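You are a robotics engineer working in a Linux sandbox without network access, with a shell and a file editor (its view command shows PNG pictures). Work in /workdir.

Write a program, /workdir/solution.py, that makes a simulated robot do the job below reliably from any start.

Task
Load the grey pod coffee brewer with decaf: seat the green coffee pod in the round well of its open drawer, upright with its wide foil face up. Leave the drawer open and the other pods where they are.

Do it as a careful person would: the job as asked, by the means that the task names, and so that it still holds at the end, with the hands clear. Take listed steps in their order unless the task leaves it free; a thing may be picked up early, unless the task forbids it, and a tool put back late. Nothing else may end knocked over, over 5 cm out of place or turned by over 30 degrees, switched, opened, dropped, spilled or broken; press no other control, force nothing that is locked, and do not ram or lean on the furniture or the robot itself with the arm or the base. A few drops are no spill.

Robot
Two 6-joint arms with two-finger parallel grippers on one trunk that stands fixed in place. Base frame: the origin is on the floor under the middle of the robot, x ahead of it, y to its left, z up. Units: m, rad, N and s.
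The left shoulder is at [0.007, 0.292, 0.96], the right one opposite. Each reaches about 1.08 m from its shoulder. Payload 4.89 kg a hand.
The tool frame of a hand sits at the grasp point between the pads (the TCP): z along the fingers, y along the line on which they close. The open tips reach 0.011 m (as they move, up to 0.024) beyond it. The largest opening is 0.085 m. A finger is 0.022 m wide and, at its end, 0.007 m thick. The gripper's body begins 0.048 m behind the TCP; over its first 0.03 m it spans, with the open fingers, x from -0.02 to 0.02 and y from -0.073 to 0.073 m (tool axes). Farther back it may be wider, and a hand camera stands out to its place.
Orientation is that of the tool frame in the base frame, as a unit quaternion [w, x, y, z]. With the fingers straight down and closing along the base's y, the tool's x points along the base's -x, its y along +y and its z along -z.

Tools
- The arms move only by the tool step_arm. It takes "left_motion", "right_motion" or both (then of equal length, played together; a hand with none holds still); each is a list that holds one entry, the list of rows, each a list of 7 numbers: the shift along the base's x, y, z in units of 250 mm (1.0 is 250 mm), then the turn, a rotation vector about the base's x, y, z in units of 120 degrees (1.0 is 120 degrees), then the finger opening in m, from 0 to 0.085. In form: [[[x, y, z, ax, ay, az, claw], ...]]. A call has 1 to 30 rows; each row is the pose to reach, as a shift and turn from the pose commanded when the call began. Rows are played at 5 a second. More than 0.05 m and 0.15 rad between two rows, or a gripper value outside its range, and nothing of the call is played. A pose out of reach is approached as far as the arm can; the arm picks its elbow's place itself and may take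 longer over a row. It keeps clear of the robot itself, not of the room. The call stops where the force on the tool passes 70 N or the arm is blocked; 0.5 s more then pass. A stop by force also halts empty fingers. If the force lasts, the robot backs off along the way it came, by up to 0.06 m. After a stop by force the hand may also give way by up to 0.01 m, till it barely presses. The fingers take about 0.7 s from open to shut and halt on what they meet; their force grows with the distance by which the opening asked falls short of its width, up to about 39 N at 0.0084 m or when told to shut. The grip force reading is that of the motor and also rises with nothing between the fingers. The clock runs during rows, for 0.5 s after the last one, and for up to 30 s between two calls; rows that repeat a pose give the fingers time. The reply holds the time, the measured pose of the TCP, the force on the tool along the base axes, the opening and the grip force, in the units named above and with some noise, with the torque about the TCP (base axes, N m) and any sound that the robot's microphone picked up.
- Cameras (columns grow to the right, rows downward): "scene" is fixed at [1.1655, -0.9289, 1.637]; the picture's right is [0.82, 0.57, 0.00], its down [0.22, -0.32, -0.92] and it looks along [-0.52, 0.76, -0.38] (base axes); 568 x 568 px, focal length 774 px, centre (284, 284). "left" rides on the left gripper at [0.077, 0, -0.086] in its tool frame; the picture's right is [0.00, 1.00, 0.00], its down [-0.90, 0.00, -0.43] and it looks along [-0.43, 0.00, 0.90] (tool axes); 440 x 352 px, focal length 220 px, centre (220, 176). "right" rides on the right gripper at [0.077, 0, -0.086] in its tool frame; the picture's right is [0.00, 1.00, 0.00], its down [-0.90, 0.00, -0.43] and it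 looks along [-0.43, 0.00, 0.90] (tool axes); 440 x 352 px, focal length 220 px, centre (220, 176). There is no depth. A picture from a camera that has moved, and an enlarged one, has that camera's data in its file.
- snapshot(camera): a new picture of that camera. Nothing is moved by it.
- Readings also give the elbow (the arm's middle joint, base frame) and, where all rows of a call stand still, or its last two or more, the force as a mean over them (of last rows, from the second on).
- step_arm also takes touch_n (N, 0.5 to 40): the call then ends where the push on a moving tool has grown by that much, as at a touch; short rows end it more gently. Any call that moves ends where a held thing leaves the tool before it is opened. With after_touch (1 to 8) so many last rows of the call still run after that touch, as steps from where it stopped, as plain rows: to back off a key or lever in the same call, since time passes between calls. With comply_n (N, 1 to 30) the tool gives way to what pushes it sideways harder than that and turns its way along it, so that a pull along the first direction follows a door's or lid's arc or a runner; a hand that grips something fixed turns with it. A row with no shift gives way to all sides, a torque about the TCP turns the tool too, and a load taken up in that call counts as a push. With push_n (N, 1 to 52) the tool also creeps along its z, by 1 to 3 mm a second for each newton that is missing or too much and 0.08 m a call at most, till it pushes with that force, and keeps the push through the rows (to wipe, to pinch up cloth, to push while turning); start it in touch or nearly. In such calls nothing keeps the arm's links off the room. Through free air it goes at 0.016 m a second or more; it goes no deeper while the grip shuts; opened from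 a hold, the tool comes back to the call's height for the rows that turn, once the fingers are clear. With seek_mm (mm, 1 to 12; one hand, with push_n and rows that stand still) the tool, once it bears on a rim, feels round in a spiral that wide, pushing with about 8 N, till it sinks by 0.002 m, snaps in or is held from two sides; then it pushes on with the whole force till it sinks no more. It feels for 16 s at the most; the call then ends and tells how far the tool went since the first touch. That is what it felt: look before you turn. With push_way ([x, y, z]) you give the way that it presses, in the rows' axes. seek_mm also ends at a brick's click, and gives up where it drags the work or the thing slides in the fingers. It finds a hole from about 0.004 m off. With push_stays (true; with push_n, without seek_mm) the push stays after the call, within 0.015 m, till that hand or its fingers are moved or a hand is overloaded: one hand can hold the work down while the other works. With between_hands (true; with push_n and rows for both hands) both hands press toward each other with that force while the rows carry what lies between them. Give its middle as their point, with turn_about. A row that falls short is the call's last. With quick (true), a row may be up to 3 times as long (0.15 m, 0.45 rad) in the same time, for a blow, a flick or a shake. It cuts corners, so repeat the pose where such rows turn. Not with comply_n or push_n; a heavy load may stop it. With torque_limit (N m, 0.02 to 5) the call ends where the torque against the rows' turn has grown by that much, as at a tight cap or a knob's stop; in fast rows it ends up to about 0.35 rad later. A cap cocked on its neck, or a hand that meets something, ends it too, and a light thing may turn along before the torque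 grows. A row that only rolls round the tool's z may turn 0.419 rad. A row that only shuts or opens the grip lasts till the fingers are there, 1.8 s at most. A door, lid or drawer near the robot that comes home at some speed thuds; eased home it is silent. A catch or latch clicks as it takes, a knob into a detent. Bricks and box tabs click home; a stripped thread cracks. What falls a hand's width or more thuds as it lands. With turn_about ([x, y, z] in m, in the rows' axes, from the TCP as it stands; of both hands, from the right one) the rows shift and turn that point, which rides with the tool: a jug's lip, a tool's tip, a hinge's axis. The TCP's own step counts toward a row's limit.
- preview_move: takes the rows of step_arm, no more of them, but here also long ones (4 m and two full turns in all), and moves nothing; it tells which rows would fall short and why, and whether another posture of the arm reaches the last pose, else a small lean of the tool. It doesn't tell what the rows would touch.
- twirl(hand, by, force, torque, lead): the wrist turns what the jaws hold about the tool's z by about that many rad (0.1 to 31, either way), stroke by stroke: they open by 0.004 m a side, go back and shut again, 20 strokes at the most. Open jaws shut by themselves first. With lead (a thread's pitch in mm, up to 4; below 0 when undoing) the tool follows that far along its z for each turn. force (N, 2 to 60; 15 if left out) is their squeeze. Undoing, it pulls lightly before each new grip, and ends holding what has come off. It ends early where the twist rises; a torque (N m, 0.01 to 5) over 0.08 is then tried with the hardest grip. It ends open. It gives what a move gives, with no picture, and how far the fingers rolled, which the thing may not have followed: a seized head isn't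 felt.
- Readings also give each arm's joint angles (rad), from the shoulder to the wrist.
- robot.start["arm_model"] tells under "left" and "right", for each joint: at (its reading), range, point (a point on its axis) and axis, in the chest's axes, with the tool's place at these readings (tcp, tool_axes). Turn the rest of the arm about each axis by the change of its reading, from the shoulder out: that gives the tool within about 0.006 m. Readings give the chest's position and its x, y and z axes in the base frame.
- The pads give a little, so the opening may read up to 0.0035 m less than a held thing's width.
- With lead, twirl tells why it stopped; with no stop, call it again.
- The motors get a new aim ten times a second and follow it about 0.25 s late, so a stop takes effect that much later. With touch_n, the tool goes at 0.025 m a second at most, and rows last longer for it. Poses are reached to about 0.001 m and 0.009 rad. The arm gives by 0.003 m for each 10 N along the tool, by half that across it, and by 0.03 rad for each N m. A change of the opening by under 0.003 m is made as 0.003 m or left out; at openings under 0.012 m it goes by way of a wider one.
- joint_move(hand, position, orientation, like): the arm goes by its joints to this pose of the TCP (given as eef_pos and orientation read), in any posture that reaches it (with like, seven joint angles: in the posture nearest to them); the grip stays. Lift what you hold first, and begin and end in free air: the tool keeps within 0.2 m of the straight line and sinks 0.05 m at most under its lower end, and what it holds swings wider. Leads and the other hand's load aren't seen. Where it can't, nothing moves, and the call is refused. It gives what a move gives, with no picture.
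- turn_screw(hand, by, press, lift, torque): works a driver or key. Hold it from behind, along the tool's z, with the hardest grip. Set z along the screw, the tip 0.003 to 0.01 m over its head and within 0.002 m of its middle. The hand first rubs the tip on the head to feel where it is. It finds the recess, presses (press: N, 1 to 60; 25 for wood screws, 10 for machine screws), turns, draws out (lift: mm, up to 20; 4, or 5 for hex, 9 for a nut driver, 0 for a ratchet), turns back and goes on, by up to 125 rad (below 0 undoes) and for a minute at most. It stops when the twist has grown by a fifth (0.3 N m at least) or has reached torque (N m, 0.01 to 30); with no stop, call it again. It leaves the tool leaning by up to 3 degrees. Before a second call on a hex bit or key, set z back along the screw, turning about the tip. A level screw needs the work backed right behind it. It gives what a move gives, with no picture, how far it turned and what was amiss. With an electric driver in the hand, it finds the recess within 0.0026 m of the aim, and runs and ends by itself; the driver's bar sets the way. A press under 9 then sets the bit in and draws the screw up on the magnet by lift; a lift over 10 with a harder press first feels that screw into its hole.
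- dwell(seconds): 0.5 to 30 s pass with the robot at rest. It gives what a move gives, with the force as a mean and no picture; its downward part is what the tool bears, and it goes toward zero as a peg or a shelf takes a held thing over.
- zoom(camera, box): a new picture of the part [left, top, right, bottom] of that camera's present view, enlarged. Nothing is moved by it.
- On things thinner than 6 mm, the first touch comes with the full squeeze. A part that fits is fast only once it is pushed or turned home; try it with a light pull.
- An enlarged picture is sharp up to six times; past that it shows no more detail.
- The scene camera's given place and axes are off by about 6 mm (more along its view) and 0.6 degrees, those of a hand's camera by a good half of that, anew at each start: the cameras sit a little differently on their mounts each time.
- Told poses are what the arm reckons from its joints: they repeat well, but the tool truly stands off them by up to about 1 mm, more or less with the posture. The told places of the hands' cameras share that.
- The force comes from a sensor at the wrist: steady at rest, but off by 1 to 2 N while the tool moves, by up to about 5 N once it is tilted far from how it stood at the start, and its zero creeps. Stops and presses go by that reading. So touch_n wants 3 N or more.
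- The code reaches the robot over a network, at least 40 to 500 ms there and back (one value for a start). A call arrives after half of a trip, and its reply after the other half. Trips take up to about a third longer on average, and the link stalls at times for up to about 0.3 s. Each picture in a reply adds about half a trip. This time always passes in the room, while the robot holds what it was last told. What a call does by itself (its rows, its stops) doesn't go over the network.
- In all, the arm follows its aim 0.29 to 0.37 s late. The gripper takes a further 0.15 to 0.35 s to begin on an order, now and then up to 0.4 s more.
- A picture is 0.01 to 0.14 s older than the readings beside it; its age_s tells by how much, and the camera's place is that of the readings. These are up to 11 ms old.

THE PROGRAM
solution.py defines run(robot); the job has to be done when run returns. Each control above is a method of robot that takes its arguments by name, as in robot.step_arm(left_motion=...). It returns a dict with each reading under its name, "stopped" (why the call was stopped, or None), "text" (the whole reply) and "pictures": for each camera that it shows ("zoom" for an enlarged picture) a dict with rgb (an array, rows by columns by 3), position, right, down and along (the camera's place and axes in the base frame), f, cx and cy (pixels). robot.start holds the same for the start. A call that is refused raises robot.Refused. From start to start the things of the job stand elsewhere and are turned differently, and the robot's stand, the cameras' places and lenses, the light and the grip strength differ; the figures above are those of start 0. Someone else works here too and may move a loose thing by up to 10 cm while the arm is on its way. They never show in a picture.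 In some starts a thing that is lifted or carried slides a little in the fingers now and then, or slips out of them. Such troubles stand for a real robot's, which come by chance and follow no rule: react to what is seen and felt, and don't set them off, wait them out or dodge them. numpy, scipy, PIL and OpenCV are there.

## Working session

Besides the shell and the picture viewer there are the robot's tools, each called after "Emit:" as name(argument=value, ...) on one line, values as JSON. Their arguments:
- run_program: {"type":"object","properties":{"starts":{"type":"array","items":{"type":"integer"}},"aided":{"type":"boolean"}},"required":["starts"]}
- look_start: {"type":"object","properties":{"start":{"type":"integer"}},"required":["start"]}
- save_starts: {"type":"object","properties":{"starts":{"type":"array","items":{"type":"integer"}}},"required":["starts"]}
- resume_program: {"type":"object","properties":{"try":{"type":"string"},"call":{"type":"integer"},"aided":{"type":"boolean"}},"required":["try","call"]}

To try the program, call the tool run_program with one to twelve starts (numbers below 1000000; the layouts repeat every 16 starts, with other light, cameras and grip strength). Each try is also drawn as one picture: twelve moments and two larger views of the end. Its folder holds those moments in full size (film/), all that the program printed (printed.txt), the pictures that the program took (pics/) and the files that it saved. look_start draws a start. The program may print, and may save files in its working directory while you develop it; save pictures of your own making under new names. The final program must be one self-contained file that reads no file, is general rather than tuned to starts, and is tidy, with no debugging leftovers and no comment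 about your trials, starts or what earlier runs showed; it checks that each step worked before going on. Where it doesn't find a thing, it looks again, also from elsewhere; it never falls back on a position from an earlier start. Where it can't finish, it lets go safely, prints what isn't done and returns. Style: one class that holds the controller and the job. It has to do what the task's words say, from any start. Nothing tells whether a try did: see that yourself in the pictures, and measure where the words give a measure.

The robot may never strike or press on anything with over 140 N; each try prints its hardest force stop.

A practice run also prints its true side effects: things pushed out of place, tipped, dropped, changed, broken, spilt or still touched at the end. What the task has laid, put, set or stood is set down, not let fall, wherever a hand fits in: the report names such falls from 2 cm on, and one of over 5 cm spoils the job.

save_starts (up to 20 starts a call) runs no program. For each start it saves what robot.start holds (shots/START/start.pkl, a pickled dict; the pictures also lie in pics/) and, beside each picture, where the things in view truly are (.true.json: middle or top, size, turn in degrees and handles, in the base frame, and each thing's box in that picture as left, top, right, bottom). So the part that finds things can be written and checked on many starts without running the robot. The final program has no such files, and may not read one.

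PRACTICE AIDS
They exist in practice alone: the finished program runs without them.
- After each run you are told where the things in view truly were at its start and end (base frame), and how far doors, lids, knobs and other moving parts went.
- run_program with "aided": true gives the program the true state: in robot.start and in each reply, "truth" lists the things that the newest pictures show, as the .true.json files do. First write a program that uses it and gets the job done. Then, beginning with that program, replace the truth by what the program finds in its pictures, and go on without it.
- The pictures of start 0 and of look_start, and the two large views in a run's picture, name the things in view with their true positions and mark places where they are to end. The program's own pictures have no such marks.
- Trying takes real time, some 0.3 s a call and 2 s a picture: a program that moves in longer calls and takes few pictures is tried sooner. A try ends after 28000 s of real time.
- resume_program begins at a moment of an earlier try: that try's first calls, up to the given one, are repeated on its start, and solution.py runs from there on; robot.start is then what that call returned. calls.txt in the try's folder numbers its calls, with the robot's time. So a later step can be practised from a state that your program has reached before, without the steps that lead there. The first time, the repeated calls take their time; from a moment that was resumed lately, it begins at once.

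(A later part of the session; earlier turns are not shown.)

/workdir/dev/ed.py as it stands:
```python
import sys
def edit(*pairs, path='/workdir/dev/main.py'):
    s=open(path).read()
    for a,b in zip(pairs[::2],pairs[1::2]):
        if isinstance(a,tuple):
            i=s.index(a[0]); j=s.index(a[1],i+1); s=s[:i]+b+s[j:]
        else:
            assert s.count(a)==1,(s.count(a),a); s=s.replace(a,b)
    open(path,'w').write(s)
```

```bash
cd /workdir && sed -n 330,690p dev/main.py
```

```text
        plain = (abs(mark.mean(2)) < 0.16) & (mark.std(2) < 0.035)
        bare |= seen & (counter & plain | ndimage.binary_dilation(is_green(rgb), iterations=2))
        grey = cv2.GaussianBlur(colour.mean(2), (0, 0), 1.5)
        slope = cv2.Scharr(grey, -1, 0, 1) + 1j * cv2.Scharr(grey, -1, 1, 0)
        lines += (np.exp(4j * np.angle(slope)) * np.minimum(abs(slope), 1))[seen].sum()
    return ndimage.distance_transform_edt(ndimage.binary_closing(bare)) * MAP_CELL, np.angle(lines) / 4


# The pod

def pod_outline(eye, pose, brewer):
    """Points and short tangents on the contours of the pod that the eye sees past the brewer."""
    flare = (POD_NECK - POD_FOOT) / (2 * POD_HALF)
    grazing = np.clip((POD_FOOT + flare * (eye[2] + POD_HALF)) / np.hypot(*eye[:2]), -1, 1)
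    around = np.cross(UP, ring(1, 0))
    foot = (CIRCLE @ unit(eye[:2]) > grazing) != (eye[2] < -POD_HALF)
    points, tangents = ring(POD_FOOT, -POD_HALF)[foot], around[foot]
    for side in (-1, 1) if abs(grazing) < 1 else ():
        outward = turn(side * np.arccos(grazing) * UP) @ unit(eye * [1, 1, 0])
        flank = np.tile(UP + flare * outward, (12, 1))
        heights = np.linspace(0.1, 1.8, 12)[:, None] * POD_HALF
        points = np.r_[points, POD_FOOT * outward - POD_HALF * UP + heights * flank]
        tangents = np.r_[tangents, flank]
    at_foil = points + (eye - points) * (POD_HALF - points[:, 2:]) / (eye[2] - points[:, 2:])
    seen = (eye[2] < POD_HALF) | (np.hypot(*at_foil[:, :2].T) > POD_RIM)
    points, tangents = np.r_[points[seen], ring(POD_RIM, POD_HALF)], np.r_[tangents[seen], around]
    place = np.linalg.inv(brewer) @ pose
    seen = ~parts_hiding(to_world(place, eye), to_world(place, points), 0.002).any(0)
    return points[seen], 0.001 * tangents[seen]


POD_HULL = np.r_[ring(POD_FOOT, -POD_HALF), ring(POD_RIM, POD_HALF)]


def is_green(rgb):
    red, green, blue = cv2.split(rgb)
    return (green - np.maximum(red, 0.85 * blue)) / (green + 20) > 0.17


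def green_patches(view):
    """The convex hulls of the green patches in a view, the largest first."""
    _, labels, stats, _ = cv2.connectedComponentsWithStats(is_green(view["rgb"]).astype(np.uint8))
    areas = stats[:, cv2.CC_STAT_AREA]
    return [cv2.convexHull(cv2.findNonZero((labels == k).astype(np.uint8)))[:, 0].astype(float)
            for k in 1 + np.argsort(-areas[1:])[:6] if areas[k] > 25]


def patch_at(view, centre):
    """The largest green patch that may be a pod at about this place, or None."""
    reach = 0.05 * view["f"] / depth(view, centre)
    return next((hull for hull in green_patches(view)
                 if np.linalg.norm(hull.mean(0) - project(view, centre)) < reach), None)


def patch_misfit(views, hulls, pose, noise):
    """In each direction round each green patch, how badly the pod in this pose matches it.

    Glare and fingers hide parts of the pod, so green that is missing counts less than green outside.
    """
    points = to_world(pose, POD_HULL)
    past = np.concatenate([((hull @ CIRCLE.T).max(0) - (project(view, points) @ CIRCLE.T).max(0))
                           * depth(view, pose[:3, 3]) / view["f"] for view, hull in zip(views, hulls)])
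    return np.sqrt(np.log1p((past / noise) ** 2)) * np.where(past < 0, -0.5, 1)


def fit_patches(views, hulls, pose, doubt):
    """How well the pod can be made to cover these green patches, and its pose then."""
    def misfit(x, noise):
        return np.r_[patch_misfit(views, hulls, pose @ frame(x[:3], turn(x[3:])), noise), x / doubt]

    x = np.zeros(6)
    for noise in (0.004, 0.001):
        fit = least_squares(misfit, x, x_scale=[0.001] * 3 + [0.05] * 3, args=(noise,), max_nfev=15)
        x = fit.x
    return -fit.cost, pose @ frame(x[:3], turn(x[3:]))


def fit_pod(views, brewer, guesses, shift, lean):
    """The pod's pose, within about this shift and lean of one of the guesses, or None."""
    def merit(fit):
        share, pose = fit
        strayed = apart(pose, guesses[0])[0] / shift
        return share - 0.02 * strayed ** 2 - 0.5 * np.mean(patch_misfit(views, hulls, pose, 0.003) ** 2)

    hulls = [patch_at(view, guesses[0][:3, 3]) for view in views]
    if any(hull is None for hull in hulls):
        return None
    doubt = np.array([shift] * 3 + [lean, lean, 1e-3])
    rough = best_first(fit_patches(views, hulls, guess, doubt) for guess in guesses)[:3]
    nearer = unit(views[-1]["eye"] - guesses[0][:3, 3])  # glare makes a patch look small, so far
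    starts = guesses + [shifted(pose, k * nearer) for _, pose in rough for k in (0, 0.004, 0.008)]
    outline, reaches = partial(pod_outline, brewer=brewer), (0.003, 0.003, 0.002, 0.0015, 0.001, 0.001)
    share, pose = max((fit_outline(views, outline, start, doubt, reaches) for start in starts), key=merit)
    return pose if share > 0.5 else None


def at_rest(pod, heading):
    """The pod's frame with its y level, and its axis as it stands or lies if it's near to that."""
    axis = pod[:3, 2]
    lean = np.arccos(np.clip(axis[2], -1, 1))
    lean = next((rest for rest in (UPRIGHT, LYING, OVERTURNED) if abs(lean - rest) < 0.2), lean)
    return frame(pod[:3, 3], leaning(heading if lean in (UPRIGHT, OVERTURNED) else heading_of(axis), lean))


def pod_grasps():
    """Ways to hold the pod: the hand's frames in the pod's, the widths held and what each costs.

    A deep hold on the rim is the secure one. The others serve to turn a fallen pod.
    """
    rim, body, straight, across = POD_HALF * UP, -0.008 * UP, np.eye(3), turn(np.pi / 2 * UP)
    kinds = [(rim, lean, straight, DEEP, 0.045, 3.5) for lean in SEAT_LEANS]
    for sign in (1, -1):
        kinds += [(rim, sign * lean, straight, SHALLOW, 0.045, np.interp(lean, [1.0, 1.4], [4, 7]))
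                  for lean in np.radians([20, 35, 42, 50, 65, 82, 100, 115, 130])]
        kinds += [(body, sign * lean, straight, 0.003, 0.040, 7.5) for lean in np.radians([128, 135])]
        kinds += [(0 * UP, sign * np.pi / 2, across, back, 0.041, cost)
                  for back, cost in ((0.013, 8), (0.027, 9))]
    holds = [backed(frame(aim, tool_axes(HEADINGS, lean) @ roll), back)
             for aim, lean, roll, back, _, _ in kinds]
    widths, costs = np.repeat([kind[4:] for kind in kinds], len(HEADINGS), axis=0).T
    return np.concatenate(holds), widths, costs


# The arm

def hand_spheres(opening):
    """The hand and wrist as spheres (x, y, z, radius) in the tool's axes."""
    tip, pad = 0.024 - 0.013 * (opening / 0.085) ** 2.6, opening / 2 + 0.0035
    side = [(x, pad, tip - z, 0.004) for x in (-0.0075, 0.0075) for z in (0.004, 0.018, 0.033)]
    side += [(0, pad + 0.008, tip - 0.045, 0.013), (0, 0.03 + 0.27 * opening, -0.063, 0.021),
             (0, 0.018, -0.068, 0.023), (0.05, 0.008, -0.096, 0.019), (0.078, 0.008, -0.096, 0.019)]
    middle = [(-0.036, 0, -0.1, 0.024), (0, 0, -0.11, 0.044)]
    middle += [(0, 0, -z, 0.055) for z in (0.15, 0.19, 0.23, 0.27)]
    return np.r_[side, np.multiply(side, [1, -1, 1, 1]), middle]


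def arm_chain(model, chest, angles):
    """The points and axes of the joints, and the tool's frame, at these joint angles."""
    link, points, axes = np.broadcast_to(chest, angles.shape[:-1] + (4, 4)), [], []
    for k, joint in enumerate(JOINTS):
        point, axis = np.array(model["point"][joint]), unit(np.array(model["axis"][joint]))
        points.append(link[..., :3, :3] @ point + link[..., :3, 3])
        axes.append(link[..., :3, :3] @ axis)
        spin = turn(np.multiply.outer(angles[..., k] - model["at"][joint], axis))
        link = link @ frame(point - spin @ point, spin)
    tool = link @ frame(model["tcp"], np.array(model["tool_axes"]).T)
    return np.stack(points, -2), np.stack(axes, -2), tool


def arm_follow(model, chest, angles, routes):
    """The joint angles along routes (steps by routes by 4 by 4), starting from these angles."""
    angles, found = np.tile(angles, (routes.shape[1], 1)), []
    for goals in routes:
        for _ in range(3):
            points, axes, tools = arm_chain(model, chest, angles)
            error = np.c_[goals[:, :3, 3] - tools[:, :3, 3], 0.3 * turn_between(tools, goals)]
            effect = np.concatenate([np.cross(axes, tools[:, None, :3, 3] - points), 0.3 * axes], 2)
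            damped = effect @ effect.transpose(0, 2, 1) + 1e-5 * np.eye(6)
            step = np.linalg.solve(damped, effect @ error[..., None])
            angles = angles + np.clip(step[..., 0], -0.4, 0.4)
        found.append(angles)
    return np.array(found)


class PodLoader:
    """Moves the arms, and loads the brewer with them."""

    def __init__(self, robot):
        self.robot = robot
        self.state = robot.start
        self.models = robot.start["arm_model"]
        self.chest = frame(robot.start["chest position"], np.array(robot.start["chest axes"]).T)
        self.height = min(self.tool(hand)[2, 3] for hand in SIDES)  # where the hands wait
        self.hand = "right"
        self.opening = OPEN
        self.mounts = {"scene": np.zeros(3)}
        self.brewer = None   # its frame
        self.counter = None  # its height
        self.inward = None   # the level direction toward the wall behind the brewer
        self.free = None     # map of the free room on the counter
        self.pod = None      # where the green pod was last seen
        self.grip = None     # its frame in the tool's axes while it's held
        self.failed = []     # poses at which a move or a grip went wrong

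    # Reading and moving

    def tool(self, hand=None):
        hand = hand or self.hand
        w, x, y, z = self.state[f"{hand}_orientation"]
        return frame(self.state[f"{hand}_eef_pos"], Rotation.from_quat([x, y, z, w]).as_matrix())

    def look(self, camera=None):
        camera = camera or self.hand
        return make_view(self.robot.snapshot(camera=camera)["pictures"][camera], self.mounts[camera])

    def holding(self):
        return self.grip is not None and self.state[f"{self.hand}_width"] > self.opening + 0.0015

    def step(self, rows, hand, **options):
        """Play rows of shifts and turns; tells whether they ran without a stop."""
        motion = [[*map(float, row), float(self.opening)] for row in rows]
        try:
            self.state = self.robot.step_arm(**{f"{hand}_motion": [motion]}, **options)
        except self.robot.Refused as refusal:
            print(f"A move was refused: {refusal}")
            return False
        return not self.state["stopped"]

    def set_fingers(self, opening):
        self.opening = opening
        self.step(np.zeros((2, 6)), self.hand)

    def move(self, stops, pace, hand=None, **options):
        """Go straight from pose to pose; tells whether the hand got to the last one."""
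        hand = hand or self.hand
        poses = self.tool(hand)[None]
        for stop in stops:
            distance, angle = apart(poses[-1], stop)
            if distance > 0.001 or angle > 0.005:
                poses = np.r_[poses, between(poses[-1], stop, int(max(distance, angle / 3.4) / pace) + 1)]
        held = self.holding()
        for k in range(1, len(poses), 25):
            here, part = self.tool(hand), poses[k:k + 25]
            rows = np.c_[(part[:, :3, 3] - here[:3, 3]) / 0.25, turn_between(here, part) / np.radians(120)]
            ran = self.step(rows, hand, **options)
            distance, angle = apart(self.tool(hand), part[-1])
            if not ran or distance > 0.006 or angle > 0.04:
                if not options and self.holding() == held:
                    self.failed.append(stops[-1])
                return False
        return True

    # Planning

    def behind_drawer(self, points):
        """How far points lie nearer to the wall than the front of the brewer's head."""
        return (points - to_world(self.brewer, np.array([HEAD[3], 0, 0]))) @ self.inward

    def free_around(self, points):
        """How far from these points the counter is bare."""
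        cells = ((points[..., :2] - MAP_CORNER) / MAP_CELL + 0.5).astype(int)
        cells = np.clip(cells, 0, np.subtract(MAP_SHAPE, 1))
        return self.free[cells[..., 0], cells[..., 1]]

    def judge(self, poses, angles, spheres, floor):
        """The strain of standing so (infinite if the arm can't), and the room to each obstacle.

        The obstacles: all under the floor (a height over the counter), the brewer, whatever may
        hang over it, the robot's mast and the other hand.
        """
        model = self.models[self.hand]
        joints, _, tools = arm_chain(model, self.chest, angles)
        root, end = joints[..., 2, :], joints[..., 3, :]
        forearm = [root + share * (end - root) for share in (0, 0.3, 0.6, 0.85, 1)]
        links = np.stack([*forearm, joints[..., 4, :], joints[..., 5, :]], -2)
        points = np.concatenate([to_world(poses, spheres[:, :3]), links], -2)
        radii = np.r_[spheres[:, 3], np.full(links.shape[-2], 0.06)]
        height, behind = points[..., 2] - self.counter, self.behind_drawer(points)
        overhead = np.maximum(-behind, self.brewer[2, 3] + HEAD[5] + 0.015 - points[..., 2])
        mast = np.linalg.norm(points[..., :2] - self.chest[:2, 3], axis=-1) - 0.07
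        off = points - self.tool(OTHER[self.hand])[:3, 3]
        other = np.linalg.norm(np.minimum(off, [np.inf, np.inf, 0]), axis=-1) - 0.07
        room = np.array([height - floor, brewer_distance(self.brewer, points), overhead, mast, other]) - radii

        low = height - radii < np.where(behind > -0.05, 0.2, 0.05)  # tall things stand at the back
        crowding = np.maximum(radii + 0.02 - self.free_around(points), 0) * low
        elbow, (least, most) = angles[..., 2], np.array(model["range"])[JOINTS].T
        strain = (60 * crowding.max(-1) + 30 * np.maximum(behind + radii, 0).max(-1)
                  + 3 * np.maximum(0.7 - elbow, 0) + 8 * np.maximum(elbow - 2.3, 0))
        reached = (apart(tools, poses)[0] < 0.002) & (elbow > 0.36)
        reached &= ((angles > least + 0.05) & (angles < most - 0.05)).all(-1)
        reached &= joints[..., 1, 0] - self.chest[0, 3] < SHOULDER_REACH
        return np.where(reached, strain, np.inf), room.min(-1)

    def costs(self, stops, spheres, floor=0.0, margin=0.002):
        """For each choice of poses in turn (stops by choices by 4 by 4), how bad it is to go there."""
        model = self.models[self.hand]
        home = np.array(model["at"])[JOINTS]
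        lead = between(arm_chain(model, self.chest, home)[2], stops[0], 8)
        angles = arm_follow(model, self.chest, home, np.r_[lead, stops])[len(lead):]
        angles[..., 5] = (angles[..., 5] + np.pi) % (2 * np.pi) - np.pi
        strain, room = self.judge(np.array(stops), angles, spheres, floor)
        cost = np.where(room.min(0) > margin, strain, np.inf).max(0)
        for pose, stop in ((pose, stop) for pose in self.failed for stop in stops):
            distance, angle = apart(pose, stop)
            cost = cost + 2 * ((distance < 0.05) & (angle < 0.3))
        return cost

    def route_to(self, goal):
        """The stops of the easiest clear way to a pose, or None."""
        here, spheres = self.tool(), hand_spheres(self.opening)
        if self.holding():
            spheres = np.r_[spheres, [[*self.grip[:3, 3], POD_RIM + 0.003]]]
        open_air = to_world(self.brewer, np.array([0.22, 0, 0.1]))[0]
        ends = [np.array([end, shifted(end, 0.1 * UP), shifted(end, -0.1 * self.inward), backed(end, 0.1),
                          frame(open_air, end[:3, :3])]) for end in (here, goal)]
        first, last = np.repeat(ends[0], len(ends[1]), axis=0), np.tile(ends[1], (len(ends[0]), 1, 1))
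        halfway = np.concatenate([between(first, last, 2, long_way)[0] for long_way in (False, True)])
        stops = np.array(np.broadcast_arrays(here, np.r_[first, first], halfway, np.r_[last, last], goal))
        poses = np.concatenate([stops[:1]] + [between(a, b, 8) for a, b in zip(stops, stops[1:])])
        now = np.array(self.state[f"{self.hand}_joint angles"])[JOINTS]
        angles = arm_follow(self.models[self.hand], self.chest, now, poses)
        strain, room = self.judge(poses, angles, spheres, 0.038)
        distance, angle = apart(stops[:-1], stops[1:])
        cost = distance.sum(0) + 0.15 * angle.sum(0) + 0.1 * strain[1:].mean(0)
        cost += 40 * (np.maximum(0.008 - room[0], 0) + np.maximum(0.025 - room[1:].min(0), 0)).mean(0)
        cost[(room.min(1) < np.minimum(0.004, room[:, 0] - 0.001)).any(0)] = np.inf
        return stops[1:, cost.argmin()] if np.isfinite(cost.min()) else None

    def go(self, goals, costs=(0,)):
        """Go to the cheapest goal that has a clear way; gives its index, or None on failure."""
        for k in np.argsort(costs)[:20]:
            route = self.route_to(goals[k]) if np.isfinite(costs[k]) else None
            if route is not None:
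                return k if self.move(route, TRAVEL) else None
        return None

    def park(self):
        self.go([frame([0.28, 0.38 * SIDES[self.hand], self.height], tool_axes(0, 0))])

    def change_hands(self):
        self.park()
        self.hand = OTHER[self.hand]

    def view_of(self, target, tilt, distance, earlier=()):
        """A picture of the target from about this tilt and from elsewhere than before, or None."""
        headings, tilts = grid(heading_of(self.inward) + HEADINGS, np.radians([10, 25, 40, 50])).T
        axes = tool_axes(headings, tilts)
        sight = axes @ SIGHT
        poses = frame(target - distance * sight - axes @ CAMERA, axes)
        line = target - np.linspace(0.05, distance, 12)[:, None, None] * sight
        cost = self.costs([poses], hand_spheres(self.opening), 2 * POD_HALF, 0.015)
        cost += 2 * abs(tilts - tilt) + 0.3 * apart(self.tool(), poses)[1] - 0.5 * sight @ self.inward
        cost += 150 * np.maximum(0.03 - brewer_distance(self.brewer, line).min(0), 0)
        for view in earlier:
            cost += 3 * (sight @ unit(target - view["eye"]) > np.cos(0.35))
        return None if self.go(poses, cost) is None else self.look()

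    def placings(self, grip, spot, ledge, headings, tilts, rest):
        """Poses of the hand that put the pod down on a spot so that it rests so, and their costs.

        They lie a little past the touch, unless the fingertips would then meet the ledge.
        """
        hands, spheres = frame(0 * UP, tool_axes(*grid(headings, tilts).T)), hand_spheres(2 * POD_RIM)
        askew = abs(np.arccos(np.clip((hands @ grip)[:, 2, 2], -1, 1)) - rest)
        near = askew <= max(askew.min(), 0.25)
        hands, askew, pods = hands[near], askew[near], hands[near] @ grip
        poses = shifted(hands, spot - np.c_[pods[:, :2, 3], to_world(pods, POD_HULL)[..., 2].min(1)])
        tips = (to_world(poses, spheres[:, :3])[..., 2] - spheres[:, 3]).min(1)
        gap = np.maximum(ledge + 0.001 - tips, -0.004)
        poses = shifted(poses, np.outer(gap, UP))
        stops = [shifted(poses, 0.06 * UP), shifted(poses, 0.008 * UP), backed(poses, 0.07)]
        cost = self.costs(stops, spheres)
        return poses, np.where((askew <= 0.25) & (gap < 0.015), cost + 12 * askew, np.inf)

    def seat_poses(self, grip):
        """Poses of the hand that stand the pod in the well, and their costs."""
        seat, out = self.brewer[:3, 3], self.brewer[:3, 0]
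        headings, tilts = heading_of(-out) + np.radians(np.arange(-15, 16, 5)), np.radians(np.arange(26, 53))
        poses, cost = self.placings(grip, seat, seat[2] + TRAY[5], headings, tilts, UPRIGHT)
        cost += self.costs([shifted(poses, self.brewer[:3, :3] @ APPROACHES[0])], hand_spheres(2 * POD_RIM))
```

```bash
cd /workdir && sed -n 690,1010p dev/main.py
```

```text
        cost += self.costs([shifted(poses, self.brewer[:3, :3] @ APPROACHES[0])], hand_spheres(2 * POD_RIM))
        return poses, cost + 3 * abs(poses[:, :3, 1] @ out)

    def seat_costs(self):
        """For each lean of a deep hold, how hard it is to seat the pod so."""
        holds = backed(frame(POD_HALF * UP, tool_axes(0, SEAT_LEANS)), DEEP)
        costs = [self.seat_poses(np.linalg.inv(hold))[1].min() for hold in holds]
        return costs + 3 * (SEAT_LEANS - SEAT_LEANS[0])

    def reach_costs(self, grasps):
        """How hard it is to come to each of these grasps and to lift the pod from there."""
        coming = self.costs([backed(grasps, 0.09), backed(grasps, 0.04), grasps], hand_spheres(OPEN))
        leaving = self.costs([grasps, shifted(grasps, LIFT * UP)], hand_spheres(2 * POD_RIM))
        return np.maximum(coming, leaving) - grasps[:, :3, 2] @ self.inward

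    def drawer_grasps(self):
        """Like pod_grasps, for a pod that is askew in the drawer: pinches just over the tray."""
        axis, out = self.pod[:3, 2], self.brewer[:3, 0]
        headings, tilts, along = grid(heading_of(-out) + np.radians(np.arange(-30, 31, 10)),
                                      np.radians([28, 35, 42]), [0, 0.007, 0.014]).T
        axes = tool_axes(headings, tilts)
        aims = self.pod[:3, 3] + np.outer(along, axis if axis[2] > -0.45 else -axis)  # its higher end
        aims[:, 2] = self.brewer[2, 3] + TRAY[5] + 0.0015
        holds = np.linalg.inv(self.pod) @ frame(aims - axes @ FINGER_CORNER, axes)
        skew = abs((axes[:, :, 0] * [1, 1, 0]) @ axis * (axes[:, :, 1] @ axis))
        return holds, np.full(len(holds), 0.040), 8 * skew - 60 * along

    def grasps(self):
        """Ways to hold the pod where it is, the widths held, and how hard it is to take it and go on."""
        if self.in_drawer(self.pod[:3, 3]):
            holds, widths, cost = self.drawer_grasps()
        else:
            holds, widths, cost = pod_grasps()
            direct = np.repeat(self.seat_costs(), len(HEADINGS))
            cost[:len(direct)] = np.minimum(direct, cost[:len(direct)])
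        return holds, widths, cost + self.reach_costs(self.pod @ holds)

    def exposure(self, spots):
        """How far spots lie out toward the counter's front edge, over which a pod might roll."""
        return np.maximum(-0.13 - self.behind_drawer(spots), 0)

    def handy_spots(self):
        """Spots of open counter that the hand gets to from many sides: a sheltered and a near one."""
        spots = to_world(self.brewer, grid(np.arange(0.1, 0.4, 0.03), np.arange(-0.2, 0.3, 0.03), [0]))
        spots[:, 2] = self.counter
        room = np.minimum(self.free_around(spots), 0.14)
        spots = spots[room > room.max() - 0.02]
        hands = frame(spots[:, None] + 2 * POD_HALF * UP, tool_axes(HEADINGS[::3], SEAT_LEANS[1]))
        effort = np.minimum(self.reach_costs(hands.reshape(-1, 4, 4)), 3).reshape(len(spots), -1).mean(1)
        way = np.linalg.norm(spots - self.tool()[:3, 3], axis=1)
        return [spots[cost.argmin()] for cost in (effort + 25 * self.exposure(spots), effort + 2 * way)]

    def aside_poses(self, spot, rest):
        """Poses of the hand that leave the pod on a spot, ready for a better hold, and their costs."""
        tilts = np.radians(np.arange(-64, 65, 4))
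        poses, cost = self.placings(self.grip, spot, self.counter, HEADINGS, tilts, rest)
        if rest == LYING:
            from_foil = tool_axes(heading_of(-(poses @ self.grip)[:, :3, 2]), SEAT_LEANS[0])
            cost += np.minimum(self.reach_costs(frame(spot + 2 * POD_HALF * UP, from_foil)), 6)
        return poses, cost + 0.3 * apart(self.tool(), poses)[1] + 12 * self.exposure(spot)

    # Finding

    def in_drawer(self, centre):
        return np.linalg.norm(centre - self.brewer[:3, 3]) < 0.06

    def glimpse(self, views):
        """Roughly where the pod is, from a green patch of its size in the drawer or on the counter."""
        for view in views:
            for hull in green_patches(view):
                ray = view["axes"] @ np.r_[((hull.min(0) + hull.max(0)) / 2 - view["middle"]) / view["f"], 1]
                for floor, reach in ((self.brewer[2, 3], 0.05), (self.counter, 0.9)):
                    distance = (floor + POD_HALF - view["eye"][2]) / min(ray[2], -1e-3)
                    centre = view["eye"] + distance * ray
                    size = np.ptp(hull @ CIRCLE.T, axis=0).mean() * distance / view["f"]
                    if 0.025 < size < 0.075 and np.linalg.norm(centre - self.brewer[:3, 3]) < reach:
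                        return centre if floor == self.counter else self.brewer[:3, 3] + POD_HALF * UP
        return None

    def survey(self):
        """Find the brewer and map the counter, choose the hand and put the other one aside."""
        pictures, views = self.robot.start["pictures"], []
        for hand in SIDES:
            told = make_view(pictures[hand], np.zeros(3))
            self.mounts[hand] = mount_error(told, self.tool(hand), self.state[f"{hand}_width"])
            views.append(make_view(pictures[hand], self.mounts[hand]))
        self.opening, fits = 0.085, []
        for heading, tilt, spread in ((0, 0.6, 0.2), (0.4, 0.7, 0.17), (-0.4, 0.7, 0.17), (0, 0.45, 0.28)):
            for hand, side in SIDES.items():
                self.move([frame([0.36, side * spread, self.height], tool_axes(heading, tilt))], TRAVEL, hand)
                views.append(self.look(hand))
            fits.append(find_brewer(views[-2:]))
            if fits[-1][0] > 0.5:
                break
        share, brewer = best_first(fits)[0]
        if share < 0.4:
            raise RuntimeError("the brewer was not found")
        self.brewer = brewer
        seat, out = self.brewer[:3, 3], self.brewer[:3, 0]
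        self.counter = seat[2] + BREWER[:, 2].min()
        self.free, lines = map_counter(views, self.counter, seat + 0.15 * out)
        walls = leaning(lines + np.arange(4) * np.pi / 2, 0)[:, :, 0]
        self.inward = walls[(walls @ out).argmin()]

        centre = self.glimpse(views[::-1] + [self.look("scene")])
        ahead = [*(seat + 0.2 * out)[:2], self.counter]
        self.pod = frame(ahead if centre is None else centre, np.eye(3))
        self.hand = "left" if self.pod[1, 3] < seat[1] else "right"
        self.change_hands()
        self.opening = OPEN

    def measure_pod(self, centre):
        """The pod's pose, from two close pictures that agree, or None."""
        views = []
        for tilt in (0.15, 0.7):
            view = self.view_of(centre, tilt, 0.25, views)
            centre = None if view is None else self.glimpse([view])
            if centre is None:
                return None
            views.append(view)
        rests = [(0, UPRIGHT), (0, OVERTURNED)] + [(heading, LYING) for heading in HEADINGS[::4]]
        guesses = [frame(centre, leaning(*rest)) for rest in rests]
        if self.in_drawer(centre):
            guesses += [shifted(guess, offset) for guess in guesses[:2] for offset in ring(0.006, 0)[::8]]
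        return fit_pod(views, self.brewer, guesses, 0.03, 0.5)

    def find_pod(self):
        """Look for the pod from here, then from all over the counter and with either hand."""
        around = to_world(self.brewer, np.c_[[0.2, 0.15, 0.1, 0.3, 0.0], [0, 0.3, -0.2, 0.5, 0.2], [0] * 5])
        around[:, 2] = self.counter
        for _ in SIDES:
            for target in [None, None, self.pod[:3, 3], *around, self.brewer[:3, 3]]:
                view = self.look() if target is None else self.view_of(target, 0.3, 0.4)
                centre = self.glimpse(([] if view is None else [view]) + [self.look("scene")])
                pod = None if centre is None else self.measure_pod(centre)
                if pod is not None:
                    self.pod = at_rest(pod, heading_of(self.inward))
                    lowest = to_world(self.pod, POD_HULL)[:, 2].min()
                    self.counter = lowest if abs(lowest - self.counter) < 0.01 else self.counter
                    return
            self.change_hands()
        raise RuntimeError("it was not found")

    def in_seat(self, pod, leeway=0.006):
        """Whether a pod stands foil up in the well, within so much of its floor."""
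        offset = to_local(self.brewer, pod[:3, 3]) - POD_HALF * UP
        return abs(offset[:2]).max() < 0.011 and abs(offset[2]) < leeway and pod[2, 2] > np.cos(0.25)

    def check_grip(self, view):
        """See how the pod sits in the fingers now; tells whether it was seen there."""
        pod = fit_pod([view], self.brewer, [self.tool() @ self.grip], 0.003, 0.15)
        if pod is not None:
            self.pod, self.grip = pod, np.linalg.inv(self.tool()) @ pod
        return pod is not None

    # The job

    def let_go(self):
        self.set_fingers(OPEN)
        self.grip = None
        self.move([backed(self.tool(), 0.07)], CARRY)

    def choose_hand(self):
        """Change hands if the other one gets on much better with the pod; gives its grasps."""
        working, grasps = self.hand, {}
        for self.hand in (OTHER[working], working):
            grasps[self.hand] = self.grasps()
        if grasps[OTHER[working]][2].min() + 2 < grasps[working][2].min():
            self.change_hands()
        return grasps[self.hand]

    def close_in(self, hold):
        """Bring the open fingers round the pod, with an eye on it; tells whether they got there."""
        hidden = self.in_drawer(self.pod[:3, 3])  # behind the front plate
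        for leeway, gap in ((0.012, 0.045), (0.005, 0.0), (0.004, None)):
            pod = self.pod if hidden else fit_pod([self.look()], self.brewer, [self.pod], 0.008, 0.02)
            if pod is None or apart(pod, self.pod)[0] > leeway:
                print("The pod is not where it was.")
                return False
            self.pod = shifted(self.pod, pod[:3, 3] - self.pod[:3, 3])
            if gap is not None and not self.move([backed(self.pod @ hold, gap)], CREEP, touch_n=6):
                print("The hand was stopped on its way to the pod.")
                self.failed.append(self.pod @ hold)
                return False
        return True

    def pinch(self, hold, width):
        """Close the fingers; tells whether they hold the pod as planned."""
        self.grip = np.linalg.inv(self.tool()) @ self.pod
        self.set_fingers(width - SQUEEZE)
        gripped = self.holding() and (self.in_drawer(self.pod[:3, 3]) or self.check_grip(self.look()))
        if gripped and np.linalg.norm((self.grip @ hold)[:3, 3]) < 0.006:
            return True
        print("The pod is not well between the fingers.")
        self.failed.append(self.tool())
        return False

    def lift(self):
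        """Raise the pod, and take it toward open counter, where a fall does the least harm."""
        here = self.tool()
        sideways = np.r_[[0 * UP], ring(0 if self.in_drawer(self.pod[:3, 3]) else 0.09, 0)[::3]]
        paths = between(here, shifted(here, LIFT * UP + sideways), 6)
        room = self.free_around(paths[..., :3, 3])
        cost = self.costs(paths[2:], hand_spheres(2 * POD_RIM)) - 100 * np.minimum(room[-1], 0.13)
        cost[1:] += np.where(room.min(0) < min(self.free_around(here[:3, 3]), 0.045), np.inf, 2)[1:]
        self.move([paths[-1, cost.argmin()]], CARRY)

    def pick_up(self):
        """Take the pod, if possible in a way that lets it be seated; back off if that fails."""
        holds, widths, cost = self.choose_hand()
        grasps = self.pod @ holds
        k = self.go(backed(grasps, 0.09), cost + 0.2 * apart(self.tool(), grasps)[1])
        if k is None:
            print("The hand found no way to the pod.")
        elif self.close_in(holds[k]) and self.pinch(holds[k], widths[k]):
            self.lift()
        else:
            self.let_go()

    def lower(self, pose):
        """Lower the pod to this pose of the hand, or till it touches; tells whether it is down."""
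        self.move([pose], CREEP, touch_n=4)
        return self.holding() and self.tool()[2, 3] < pose[2, 3] + 0.009

    def seat_pose(self):
        """The best pose for seating the pod as it is held now, or None."""
        poses, cost = self.seat_poses(self.grip)
        cost += np.minimum(3 * apart(self.tool(), poses)[1], 0.5)
        return poses[cost.argmin()] if np.isfinite(cost.min()) else None

    def rise_to_drawer(self, pose):
        """Carry the pod low to the drawer, and rise where it's far from the counter's front edge."""
        highs = shifted(pose, APPROACHES @ self.brewer[:3, :3].T)
        cost = self.costs([highs], hand_spheres(2 * POD_RIM)) - 30 * highs[:, :3, 3] @ self.inward
        cost += 100 * np.maximum(0.07 - self.free_around(highs[:, :3, 3]), 0)
        best = highs[cost.argmin()]
        self.go([shifted(best, (self.tool()[2, 3] - best[2, 3]) * UP)])
        return self.holding() and self.go(highs, cost) is not None

    def seat_pod(self):
        """Carry the pod to the drawer and stand it in the well, if it's held securely for that."""
        self.check_grip(self.look())
        pose = self.seat_pose()
        if pose is None or to_world(self.grip, POD_HALF * UP)[0, 2] > SHALLOW - 0.003:
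            return
        if not self.rise_to_drawer(pose):
            return
        for height, pace in ((0.06, CARRY), (0.025, CREEP)):
            if not self.move([shifted(pose, height * UP)], pace):
                return
            view = self.look()
            self.check_grip(view)
            share, brewer = fit_outline([view], brewer_outline, self.brewer, [0.004] * 3 + [1e-5, 1e-5, 0.02],
                                        (0.005, 0.004, 0.003, 0.002, 0.0015, 0.001))
            self.brewer = brewer if share > 0.35 else self.brewer
            pose = self.seat_pose()
            if pose is None:
                return
        if self.lower(pose):
            self.check_grip(self.look())
            if self.in_seat(self.tool() @ self.grip, 0.017):
                return self.let_go()
        if self.holding():
            print("The pod did not go down into the well.")
            self.move([shifted(self.tool(), 0.06 * UP)], CREEP)

    def put_aside(self):
        """Put the pod down on open counter, as near to upright as the hold allows."""
        self.check_grip(self.look())
        spots = self.handy_spots()
        for rest in (UPRIGHT, LYING, OVERTURNED):
            poses, cost = map(np.concatenate, zip(*(self.aside_poses(spot, rest) for spot in spots)))
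            k = self.go(shifted(poses, LIFT * UP), cost)
            if k is not None and self.lower(poses[k]):
                self.pod = self.tool() @ self.grip
                self.failed += [] if rest == UPRIGHT else [poses[k]]  # so as not to go round in circles
                return self.let_go()
            if not self.holding():
                return

    def load(self):
        """Go on till the pod is seen standing in the well."""
        self.survey()
        for _ in range(ROUNDS):
            self.find_pod()
            if self.in_seat(self.pod):
                print("The green pod stands in the well, foil up.")
                return
            self.pick_up()
            for carry in (self.seat_pod, self.seat_pod, self.put_aside, self.put_aside):
                if self.holding():
                    carry()
            if self.holding():
                raise RuntimeError("no place was found to put the pod")
            if self.grip is not None:
                print("The pod slipped out of the fingers.")
                self.pod = frame([*self.tool()[:2, 3], self.counter], np.eye(3))
                self.grip, self.opening = None, OPEN
                self.state = self.robot.dwell(seconds=1.0)
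        raise RuntimeError("it did not get into the well")

    def withdraw(self):
        """Set down whatever is still held, and take the hand out of the way."""
        if self.holding():
            self.lower(shifted(self.tool(), (self.counter - self.tool()[2, 3]) * UP))
            self.let_go()
        if self.brewer is not None:
            self.park()


def run(robot):
    loader = PodLoader(robot)
    try:
        loader.load()
    except RuntimeError as trouble:
        print(f"The green pod is not seated: {trouble}.")
    loader.withdraw()
```

```bash
cd /workdir && python3 - <<'E'
import sys; sys.path.insert(0,'dev')
from ed import edit
edit('APPROACHES = np.array([[0.15, 0, 0.06], [0.065, 0.115, 0.06], [0.065, -0.115, 0.06]])  # to the well\n',
     '# From the well to where the pod may be raised, in the brewer\'s axes: ahead of the drawer, or beside it.\nAPPROACHES = np.array([[0.15, 0, 0.06], [0.065, 0.115, 0.06], [0.065, -0.115, 0.06]])\n')
E
awk 'length>110' dev/main.py; cp dev/main.py dev/main_v4.py; cp dev/main.py solution.py; export OMP_NUM_THREADS=1; (timeout 500 python3 dev/sim.py moved 20 1 > /tmp/m1.txt 2>&1 &) ; timeout 500 python3 dev/sim.py moved 20 2 > /tmp/m2.txt 2>&1; sleep 15; tail -5 /tmp/m1.txt /tmp/m2.txt
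```

```text
tail: option used in invalid context -- 5
```

```bash
cd /workdir && tail -n 6 /tmp/m1.txt; echo; tail -n 6 /tmp/m2.txt; cmp dev/main.py solution.py && echo same
```

```text
20 / 20 t,cpu,held [47.4  4.1 15.2]

20 / 20 t,cpu,held [45.9  4.3 15. ]
same
```

Emit:
run_program(starts=[68,69,70,71,72,73,74,75])

```text
start 68: the program ran to its end; ended at 73 s after 51 calls; force stops 0; side effects: none; picture: runs/032_start68/film.png
truly, at the start (base frame, m): coffee pod middle [0.372, -0.235, 0.94], turned -161.0 degrees; pod drawer middle [0.666, 0.108, 1.194], slid to 0.085 (shut 0.0, open 0.085); wine glass middle [0.772, 0.1, 1.373], turned 180.0 degrees; wine glass middle [0.765, -0.01, 1.373], turned 180.0 degrees; wine glass middle [0.775, -0.12, 1.373], turned 180.0 degrees
truly, at the end (base frame, m): coffee pod middle [0.686, 0.117, 1.202], turned -84.0 degrees
truly, parts that move: pod drawer slides from 0 (shut) to 85 (open) mm: 85 at the start, 85 to 85 on the way, 85 at the end; large cup button slides from 0 (shut) to 4 (open) mm: -0 at the start, -0 to -0 on the way, -0 at the end; coffee drawer slides from 0 (shut) to 420 (open) mm: 0 at the start, 0 to 0 on the way, 0 at the end; small cup button slides from 0 (shut) to 4 (open) mm: -0 at the start, -0 to -0 on the way, -0 at the end
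The pod is not where it was.
The green pod stands in the well, foil up.

start 69: the program ran to its end; ended at 71 s after 51 calls; force stops 0; side effects: none; picture: runs/032_start69/film.png
truly, at the start (base frame, m): coffee pod middle [0.396, -0.115, 0.94], turned -72.0 degrees; pod drawer middle [0.666, 0.108, 1.194], slid to 0.085 (shut 0.0, open 0.085); wine glass middle [0.775, -0.12, 1.373], turned 180.0 degrees; wine glass middle [0.772, 0.1, 1.373], turned 180.0 degrees; wine glass middle [0.765, -0.01, 1.373], turned 180.0 degrees
truly, at the end (base frame, m): coffee pod middle [0.686, 0.117, 1.202], turned -5.0 degrees; pod seat top [0.685, 0.116, 1.182], turned -66.0 degrees
truly, parts that move: pod drawer slides from 0 (shut) to 85 (open) mm: 85 at the start, 85 to 85 on the way, 85 at the end; large cup button slides from 0 (shut) to 4 (open) mm: -0 at the start, -0 to -0 on the way, -0 at the end; small cup button slides from 0 (shut) to 4 (open) mm: -0 at the start, -0 to -0 on the way, -0 at the end; coffee drawer slides from 0 (shut) to 420 (open) mm: 0 at the start, 0 to 0 on the way, 0 at the end
The green pod stands in the well, foil up.

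start 70: the program ran to its end; ended at 73 s after 51 calls; force stops 0; side effects: none; picture: runs/032_start70/film.png
truly, at the start (base frame, m): coffee pod middle [0.539, -0.146, 0.94], turned -131.0 degrees; pod drawer middle [0.616, 0.108, 1.194], slid to 0.085 (shut 0.0, open 0.085); large cup button middle [0.674, 0.203, 1.203], slid to -0.0 (shut 0.0, open 0.004); wine glass middle [0.722, 0.1, 1.373], turned 180.0 degrees; wine glass middle [0.715, -0.01, 1.373], turned 180.0 degrees; small cup button middle [0.706, 0.217, 1.203], slid to -0.0 (shut 0.0, open 0.004); wine glass middle [0.725, -0.12, 1.373], turned 180.0 degrees; drinking glass middle [0.715, -0.19, 1.56], turned 180.0 degrees; stoneware mug middle [0.76, 0.046, 1.546], turned -30.0 degrees; stoneware mug middle [0.763, 0.233, 1.546], turned -80.0 degrees; drinking glass middle [0.725, -0.075, 1.56], turned 180.0 degrees
truly, at the end (base frame, m): coffee pod middle [0.632, 0.115, 1.202], turned -110.0 degrees; pod seat top [0.635, 0.116, 1.182], turned -66.0 degrees
truly, parts that move: pod drawer slides from 0 (shut) to 85 (open) mm: 85 at the start, 85 to 85 on the way, 85 at the end; large cup button slides from 0 (shut) to 4 (open) mm: -0 at the start, -0 to -0 on the way, -0 at the end; small cup button slides from 0 (shut) to 4 (open) mm: -0 at the start, -0 to -0 on the way, -0 at the end; coffee drawer slides from 0 (shut) to 420 (open) mm: 0 at the start, 0 to 0 on the way, 0 at the end
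The pod is not where it was.
The green pod stands in the well, foil up.

start 71: the program ran to its end; ended at 65 s after 39 calls; force stops 0; side effects: none; picture: runs/032_start71/film.png
truly, at the start (base frame, m): coffee pod middle [0.303, -0.23, 0.94], turned 128.0 degrees; pod drawer middle [0.616, 0.108, 1.194], slid to 0.085 (shut 0.0, open 0.085); large cup button middle [0.674, 0.203, 1.203], slid to -0.0 (shut 0.0, open 0.004); wine glass middle [0.722, 0.1, 1.373], turned 180.0 degrees; wine glass middle [0.715, -0.01, 1.373], turned 180.0 degrees; small cup button middle [0.706, 0.217, 1.203], slid to -0.0 (shut 0.0, open 0.004); wine glass middle [0.725, -0.12, 1.373], turned 180.0 degrees; coffee pod middle [0.45, -0.204, 0.94], turned 180.0 degrees
truly, at the end (base frame, m): coffee pod middle [0.636, 0.117, 1.202], turned -138.0 degrees; pod seat top [0.635, 0.116, 1.182], turned -66.0 degrees
truly, parts that move: pod drawer slides from 0 (shut) to 85 (open) mm: 85 at the start, 85 to 85 on the way, 85 at the end; large cup button slides from 0 (shut) to 4 (open) mm: -0 at the start, -0 to -0 on the way, -0 at the end; small cup button slides from 0 (shut) to 4 (open) mm: -0 at the start, -0 to -0 on the way, -0 at the end; coffee drawer slides from 0 (shut) to 420 (open) mm: 0 at the start, 0 to 0 on the way, 0 at the end; top cutlery drawer slides from 0 (shut) to 420 (open) mm: 0 at the start, 0 to 0 on the way, 0 at the end
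The green pod stands in the well, foil up.

start 72: the program ran to its end; ended at 77 s after 55 calls; force stops 0; side effects: none; picture: runs/032_start72/film.png
truly, at the start (base frame, m): coffee pod middle [0.705, -0.187, 0.94], turned 157.0 degrees; pod seat top [0.72, 0.178, 1.182], turned -21.0 degrees; large cup button middle [0.686, 0.267, 1.203], slid to -0.0 (shut 0.0, open 0.004); pod drawer middle [0.713, 0.159, 1.194], slid to 0.085 (shut 0.0, open 0.085); small cup button middle [0.699, 0.3, 1.203], slid to -0.0 (shut 0.0, open 0.004); stoneware mug middle [0.728, 0.351, 1.546], turned -35.0 degrees; wine glass middle [0.793, 0.228, 1.373], turned -135.0 degrees
truly, at the end (base frame, m): coffee pod middle [0.721, 0.181, 1.202], turned -112.0 degrees; pod seat top [0.72, 0.178, 1.182], turned -21.0 degrees
truly, parts that move: large cup button slides from 0 (shut) to 4 (open) mm: -0 at the start, -0 to -0 on the way, -0 at the end; pod drawer slides from 0 (shut) to 85 (open) mm: 85 at the start, 85 to 85 on the way, 85 at the end; small cup button slides from 0 (shut) to 4 (open) mm: -0 at the start, -0 to -0 on the way, -0 at the end; coffee drawer slides from 0 (shut) to 420 (open) mm: 0 at the start, 0 to 0 on the way, 0 at the end
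The pod is not where it was.
The green pod stands in the well, foil up.

start 73: the program ran to its end; ended at 68 s after 49 calls; force stops 0; side effects: none; picture: runs/032_start73/film.png
truly, at the start (base frame, m): coffee pod middle [0.35, -0.15, 0.94], turned 118.0 degrees; pod drawer middle [0.666, 0.058, 1.194], slid to 0.085 (shut 0.0, open 0.085); large cup button middle [0.724, 0.153, 1.203], slid to -0.0 (shut 0.0, open 0.004); wine glass middle [0.772, 0.05, 1.373], turned 180.0 degrees; wine glass middle [0.765, -0.06, 1.373], turned 180.0 degrees; small cup button middle [0.756, 0.167, 1.203], slid to -0.0 (shut 0.0, open 0.004)
truly, at the end (base frame, m): coffee pod middle [0.687, 0.066, 1.202], turned -162.0 degrees
truly, parts that move: pod drawer slides from 0 (shut) to 85 (open) mm: 85 at the start, 85 to 85 on the way, 85 at the end; large cup button slides from 0 (shut) to 4 (open) mm: -0 at the start, -0 to -0 on the way, -0 at the end; small cup button slides from 0 (shut) to 4 (open) mm: -0 at the start, -0 to -0 on the way, -0 at the end; coffee drawer slides from 0 (shut) to 420 (open) mm: 0 at the start, 0 to 0 on the way, 0 at the end
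The pod is not where it was.
The green pod stands in the well, foil up.

start 74: the program ran to its end; ended at 90 s after 63 calls; force stops 0; side effects: none; picture: runs/032_start74/film.png
truly, at the start (base frame, m): coffee pod middle [0.544, -0.238, 0.94], turned -167.0 degrees; pod seat top [0.635, 0.067, 1.182], turned -66.0 degrees; pod drawer middle [0.616, 0.058, 1.194], slid to 0.085 (shut 0.0, open 0.085); large cup button middle [0.674, 0.154, 1.203], slid to -0.0 (shut 0.0, open 0.004); wine glass middle [0.722, 0.05, 1.373], turned -180.0 degrees; small cup button middle [0.706, 0.168, 1.203], slid to -0.0 (shut 0.0, open 0.004); wine glass middle [0.715, -0.06, 1.373], turned -180.0 degrees; wine glass middle [0.725, -0.17, 1.373], turned -180.0 degrees; drinking glass middle [0.715, -0.24, 1.56], turned 180.0 degrees; stoneware mug middle [0.76, -0.003, 1.546], turned -30.0 degrees; stoneware mug middle [0.763, 0.183, 1.546], turned -80.0 degrees; drinking glass middle [0.725, -0.125, 1.56], turned -180.0 degrees
truly, at the end (base frame, m): coffee pod middle [0.635, 0.067, 1.202], turned -102.0 degrees; pod seat top [0.635, 0.067, 1.182], turned -66.0 degrees
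truly, parts that move: pod drawer slides from 0 (shut) to 85 (open) mm: 85 at the start, 85 to 85 on the way, 85 at the end; large cup button slides from 0 (shut) to 4 (open) mm: -0 at the start, -0 to -0 on the way, -0 at the end; small cup button slides from 0 (shut) to 4 (open) mm: -0 at the start, -0 to -0 on the way, -0 at the end
The pod is not where it was.
The green pod stands in the well, foil up.

start 75: the program ran to its end; ended at 66 s after 39 calls; force stops 0; side effects: none; picture: runs/032_start75/film.png
truly, at the start (base frame, m): coffee pod middle [0.371, -0.438, 0.94], turned -122.0 degrees; pod drawer middle [0.616, 0.108, 1.194], slid to 0.085 (shut 0.0, open 0.085); wine glass middle [0.722, 0.1, 1.373], turned 180.0 degrees; wine glass middle [0.715, -0.01, 1.373], turned 180.0 degrees; large cup button middle [0.674, 0.203, 1.203], slid to -0.0 (shut 0.0, open 0.004); small cup button middle [0.706, 0.217, 1.203], slid to -0.0 (shut 0.0, open 0.004); wine glass middle [0.725, -0.12, 1.373], turned 180.0 degrees; wine glass middle [0.82, 0.1, 1.373], turned 180.0 degrees
truly, at the end (base frame, m): coffee pod middle [0.636, 0.117, 1.202], turned 17.0 degrees; pod seat top [0.635, 0.116, 1.182], turned -66.0 degrees
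truly, parts that move: pod drawer slides from 0 (shut) to 85 (open) mm: 85 at the start, 85 to 85 on the way, 85 at the end; large cup button slides from 0 (shut) to 4 (open) mm: -0 at the start, -0 to -0 on the way, -0 at the end; small cup button slides from 0 (shut) to 4 (open) mm: -0 at the start, -0 to -0 on the way, -0 at the end; top cutlery drawer slides from 0 (shut) to 420 (open) mm: 0 at the start, 0 to 0 on the way, 0 at the end; coffee drawer slides from 0 (shut) to 420 (open) mm: 0 at the start, 0 to 0 on the way, 0 at the end
The green pod stands in the well, foil up.
```

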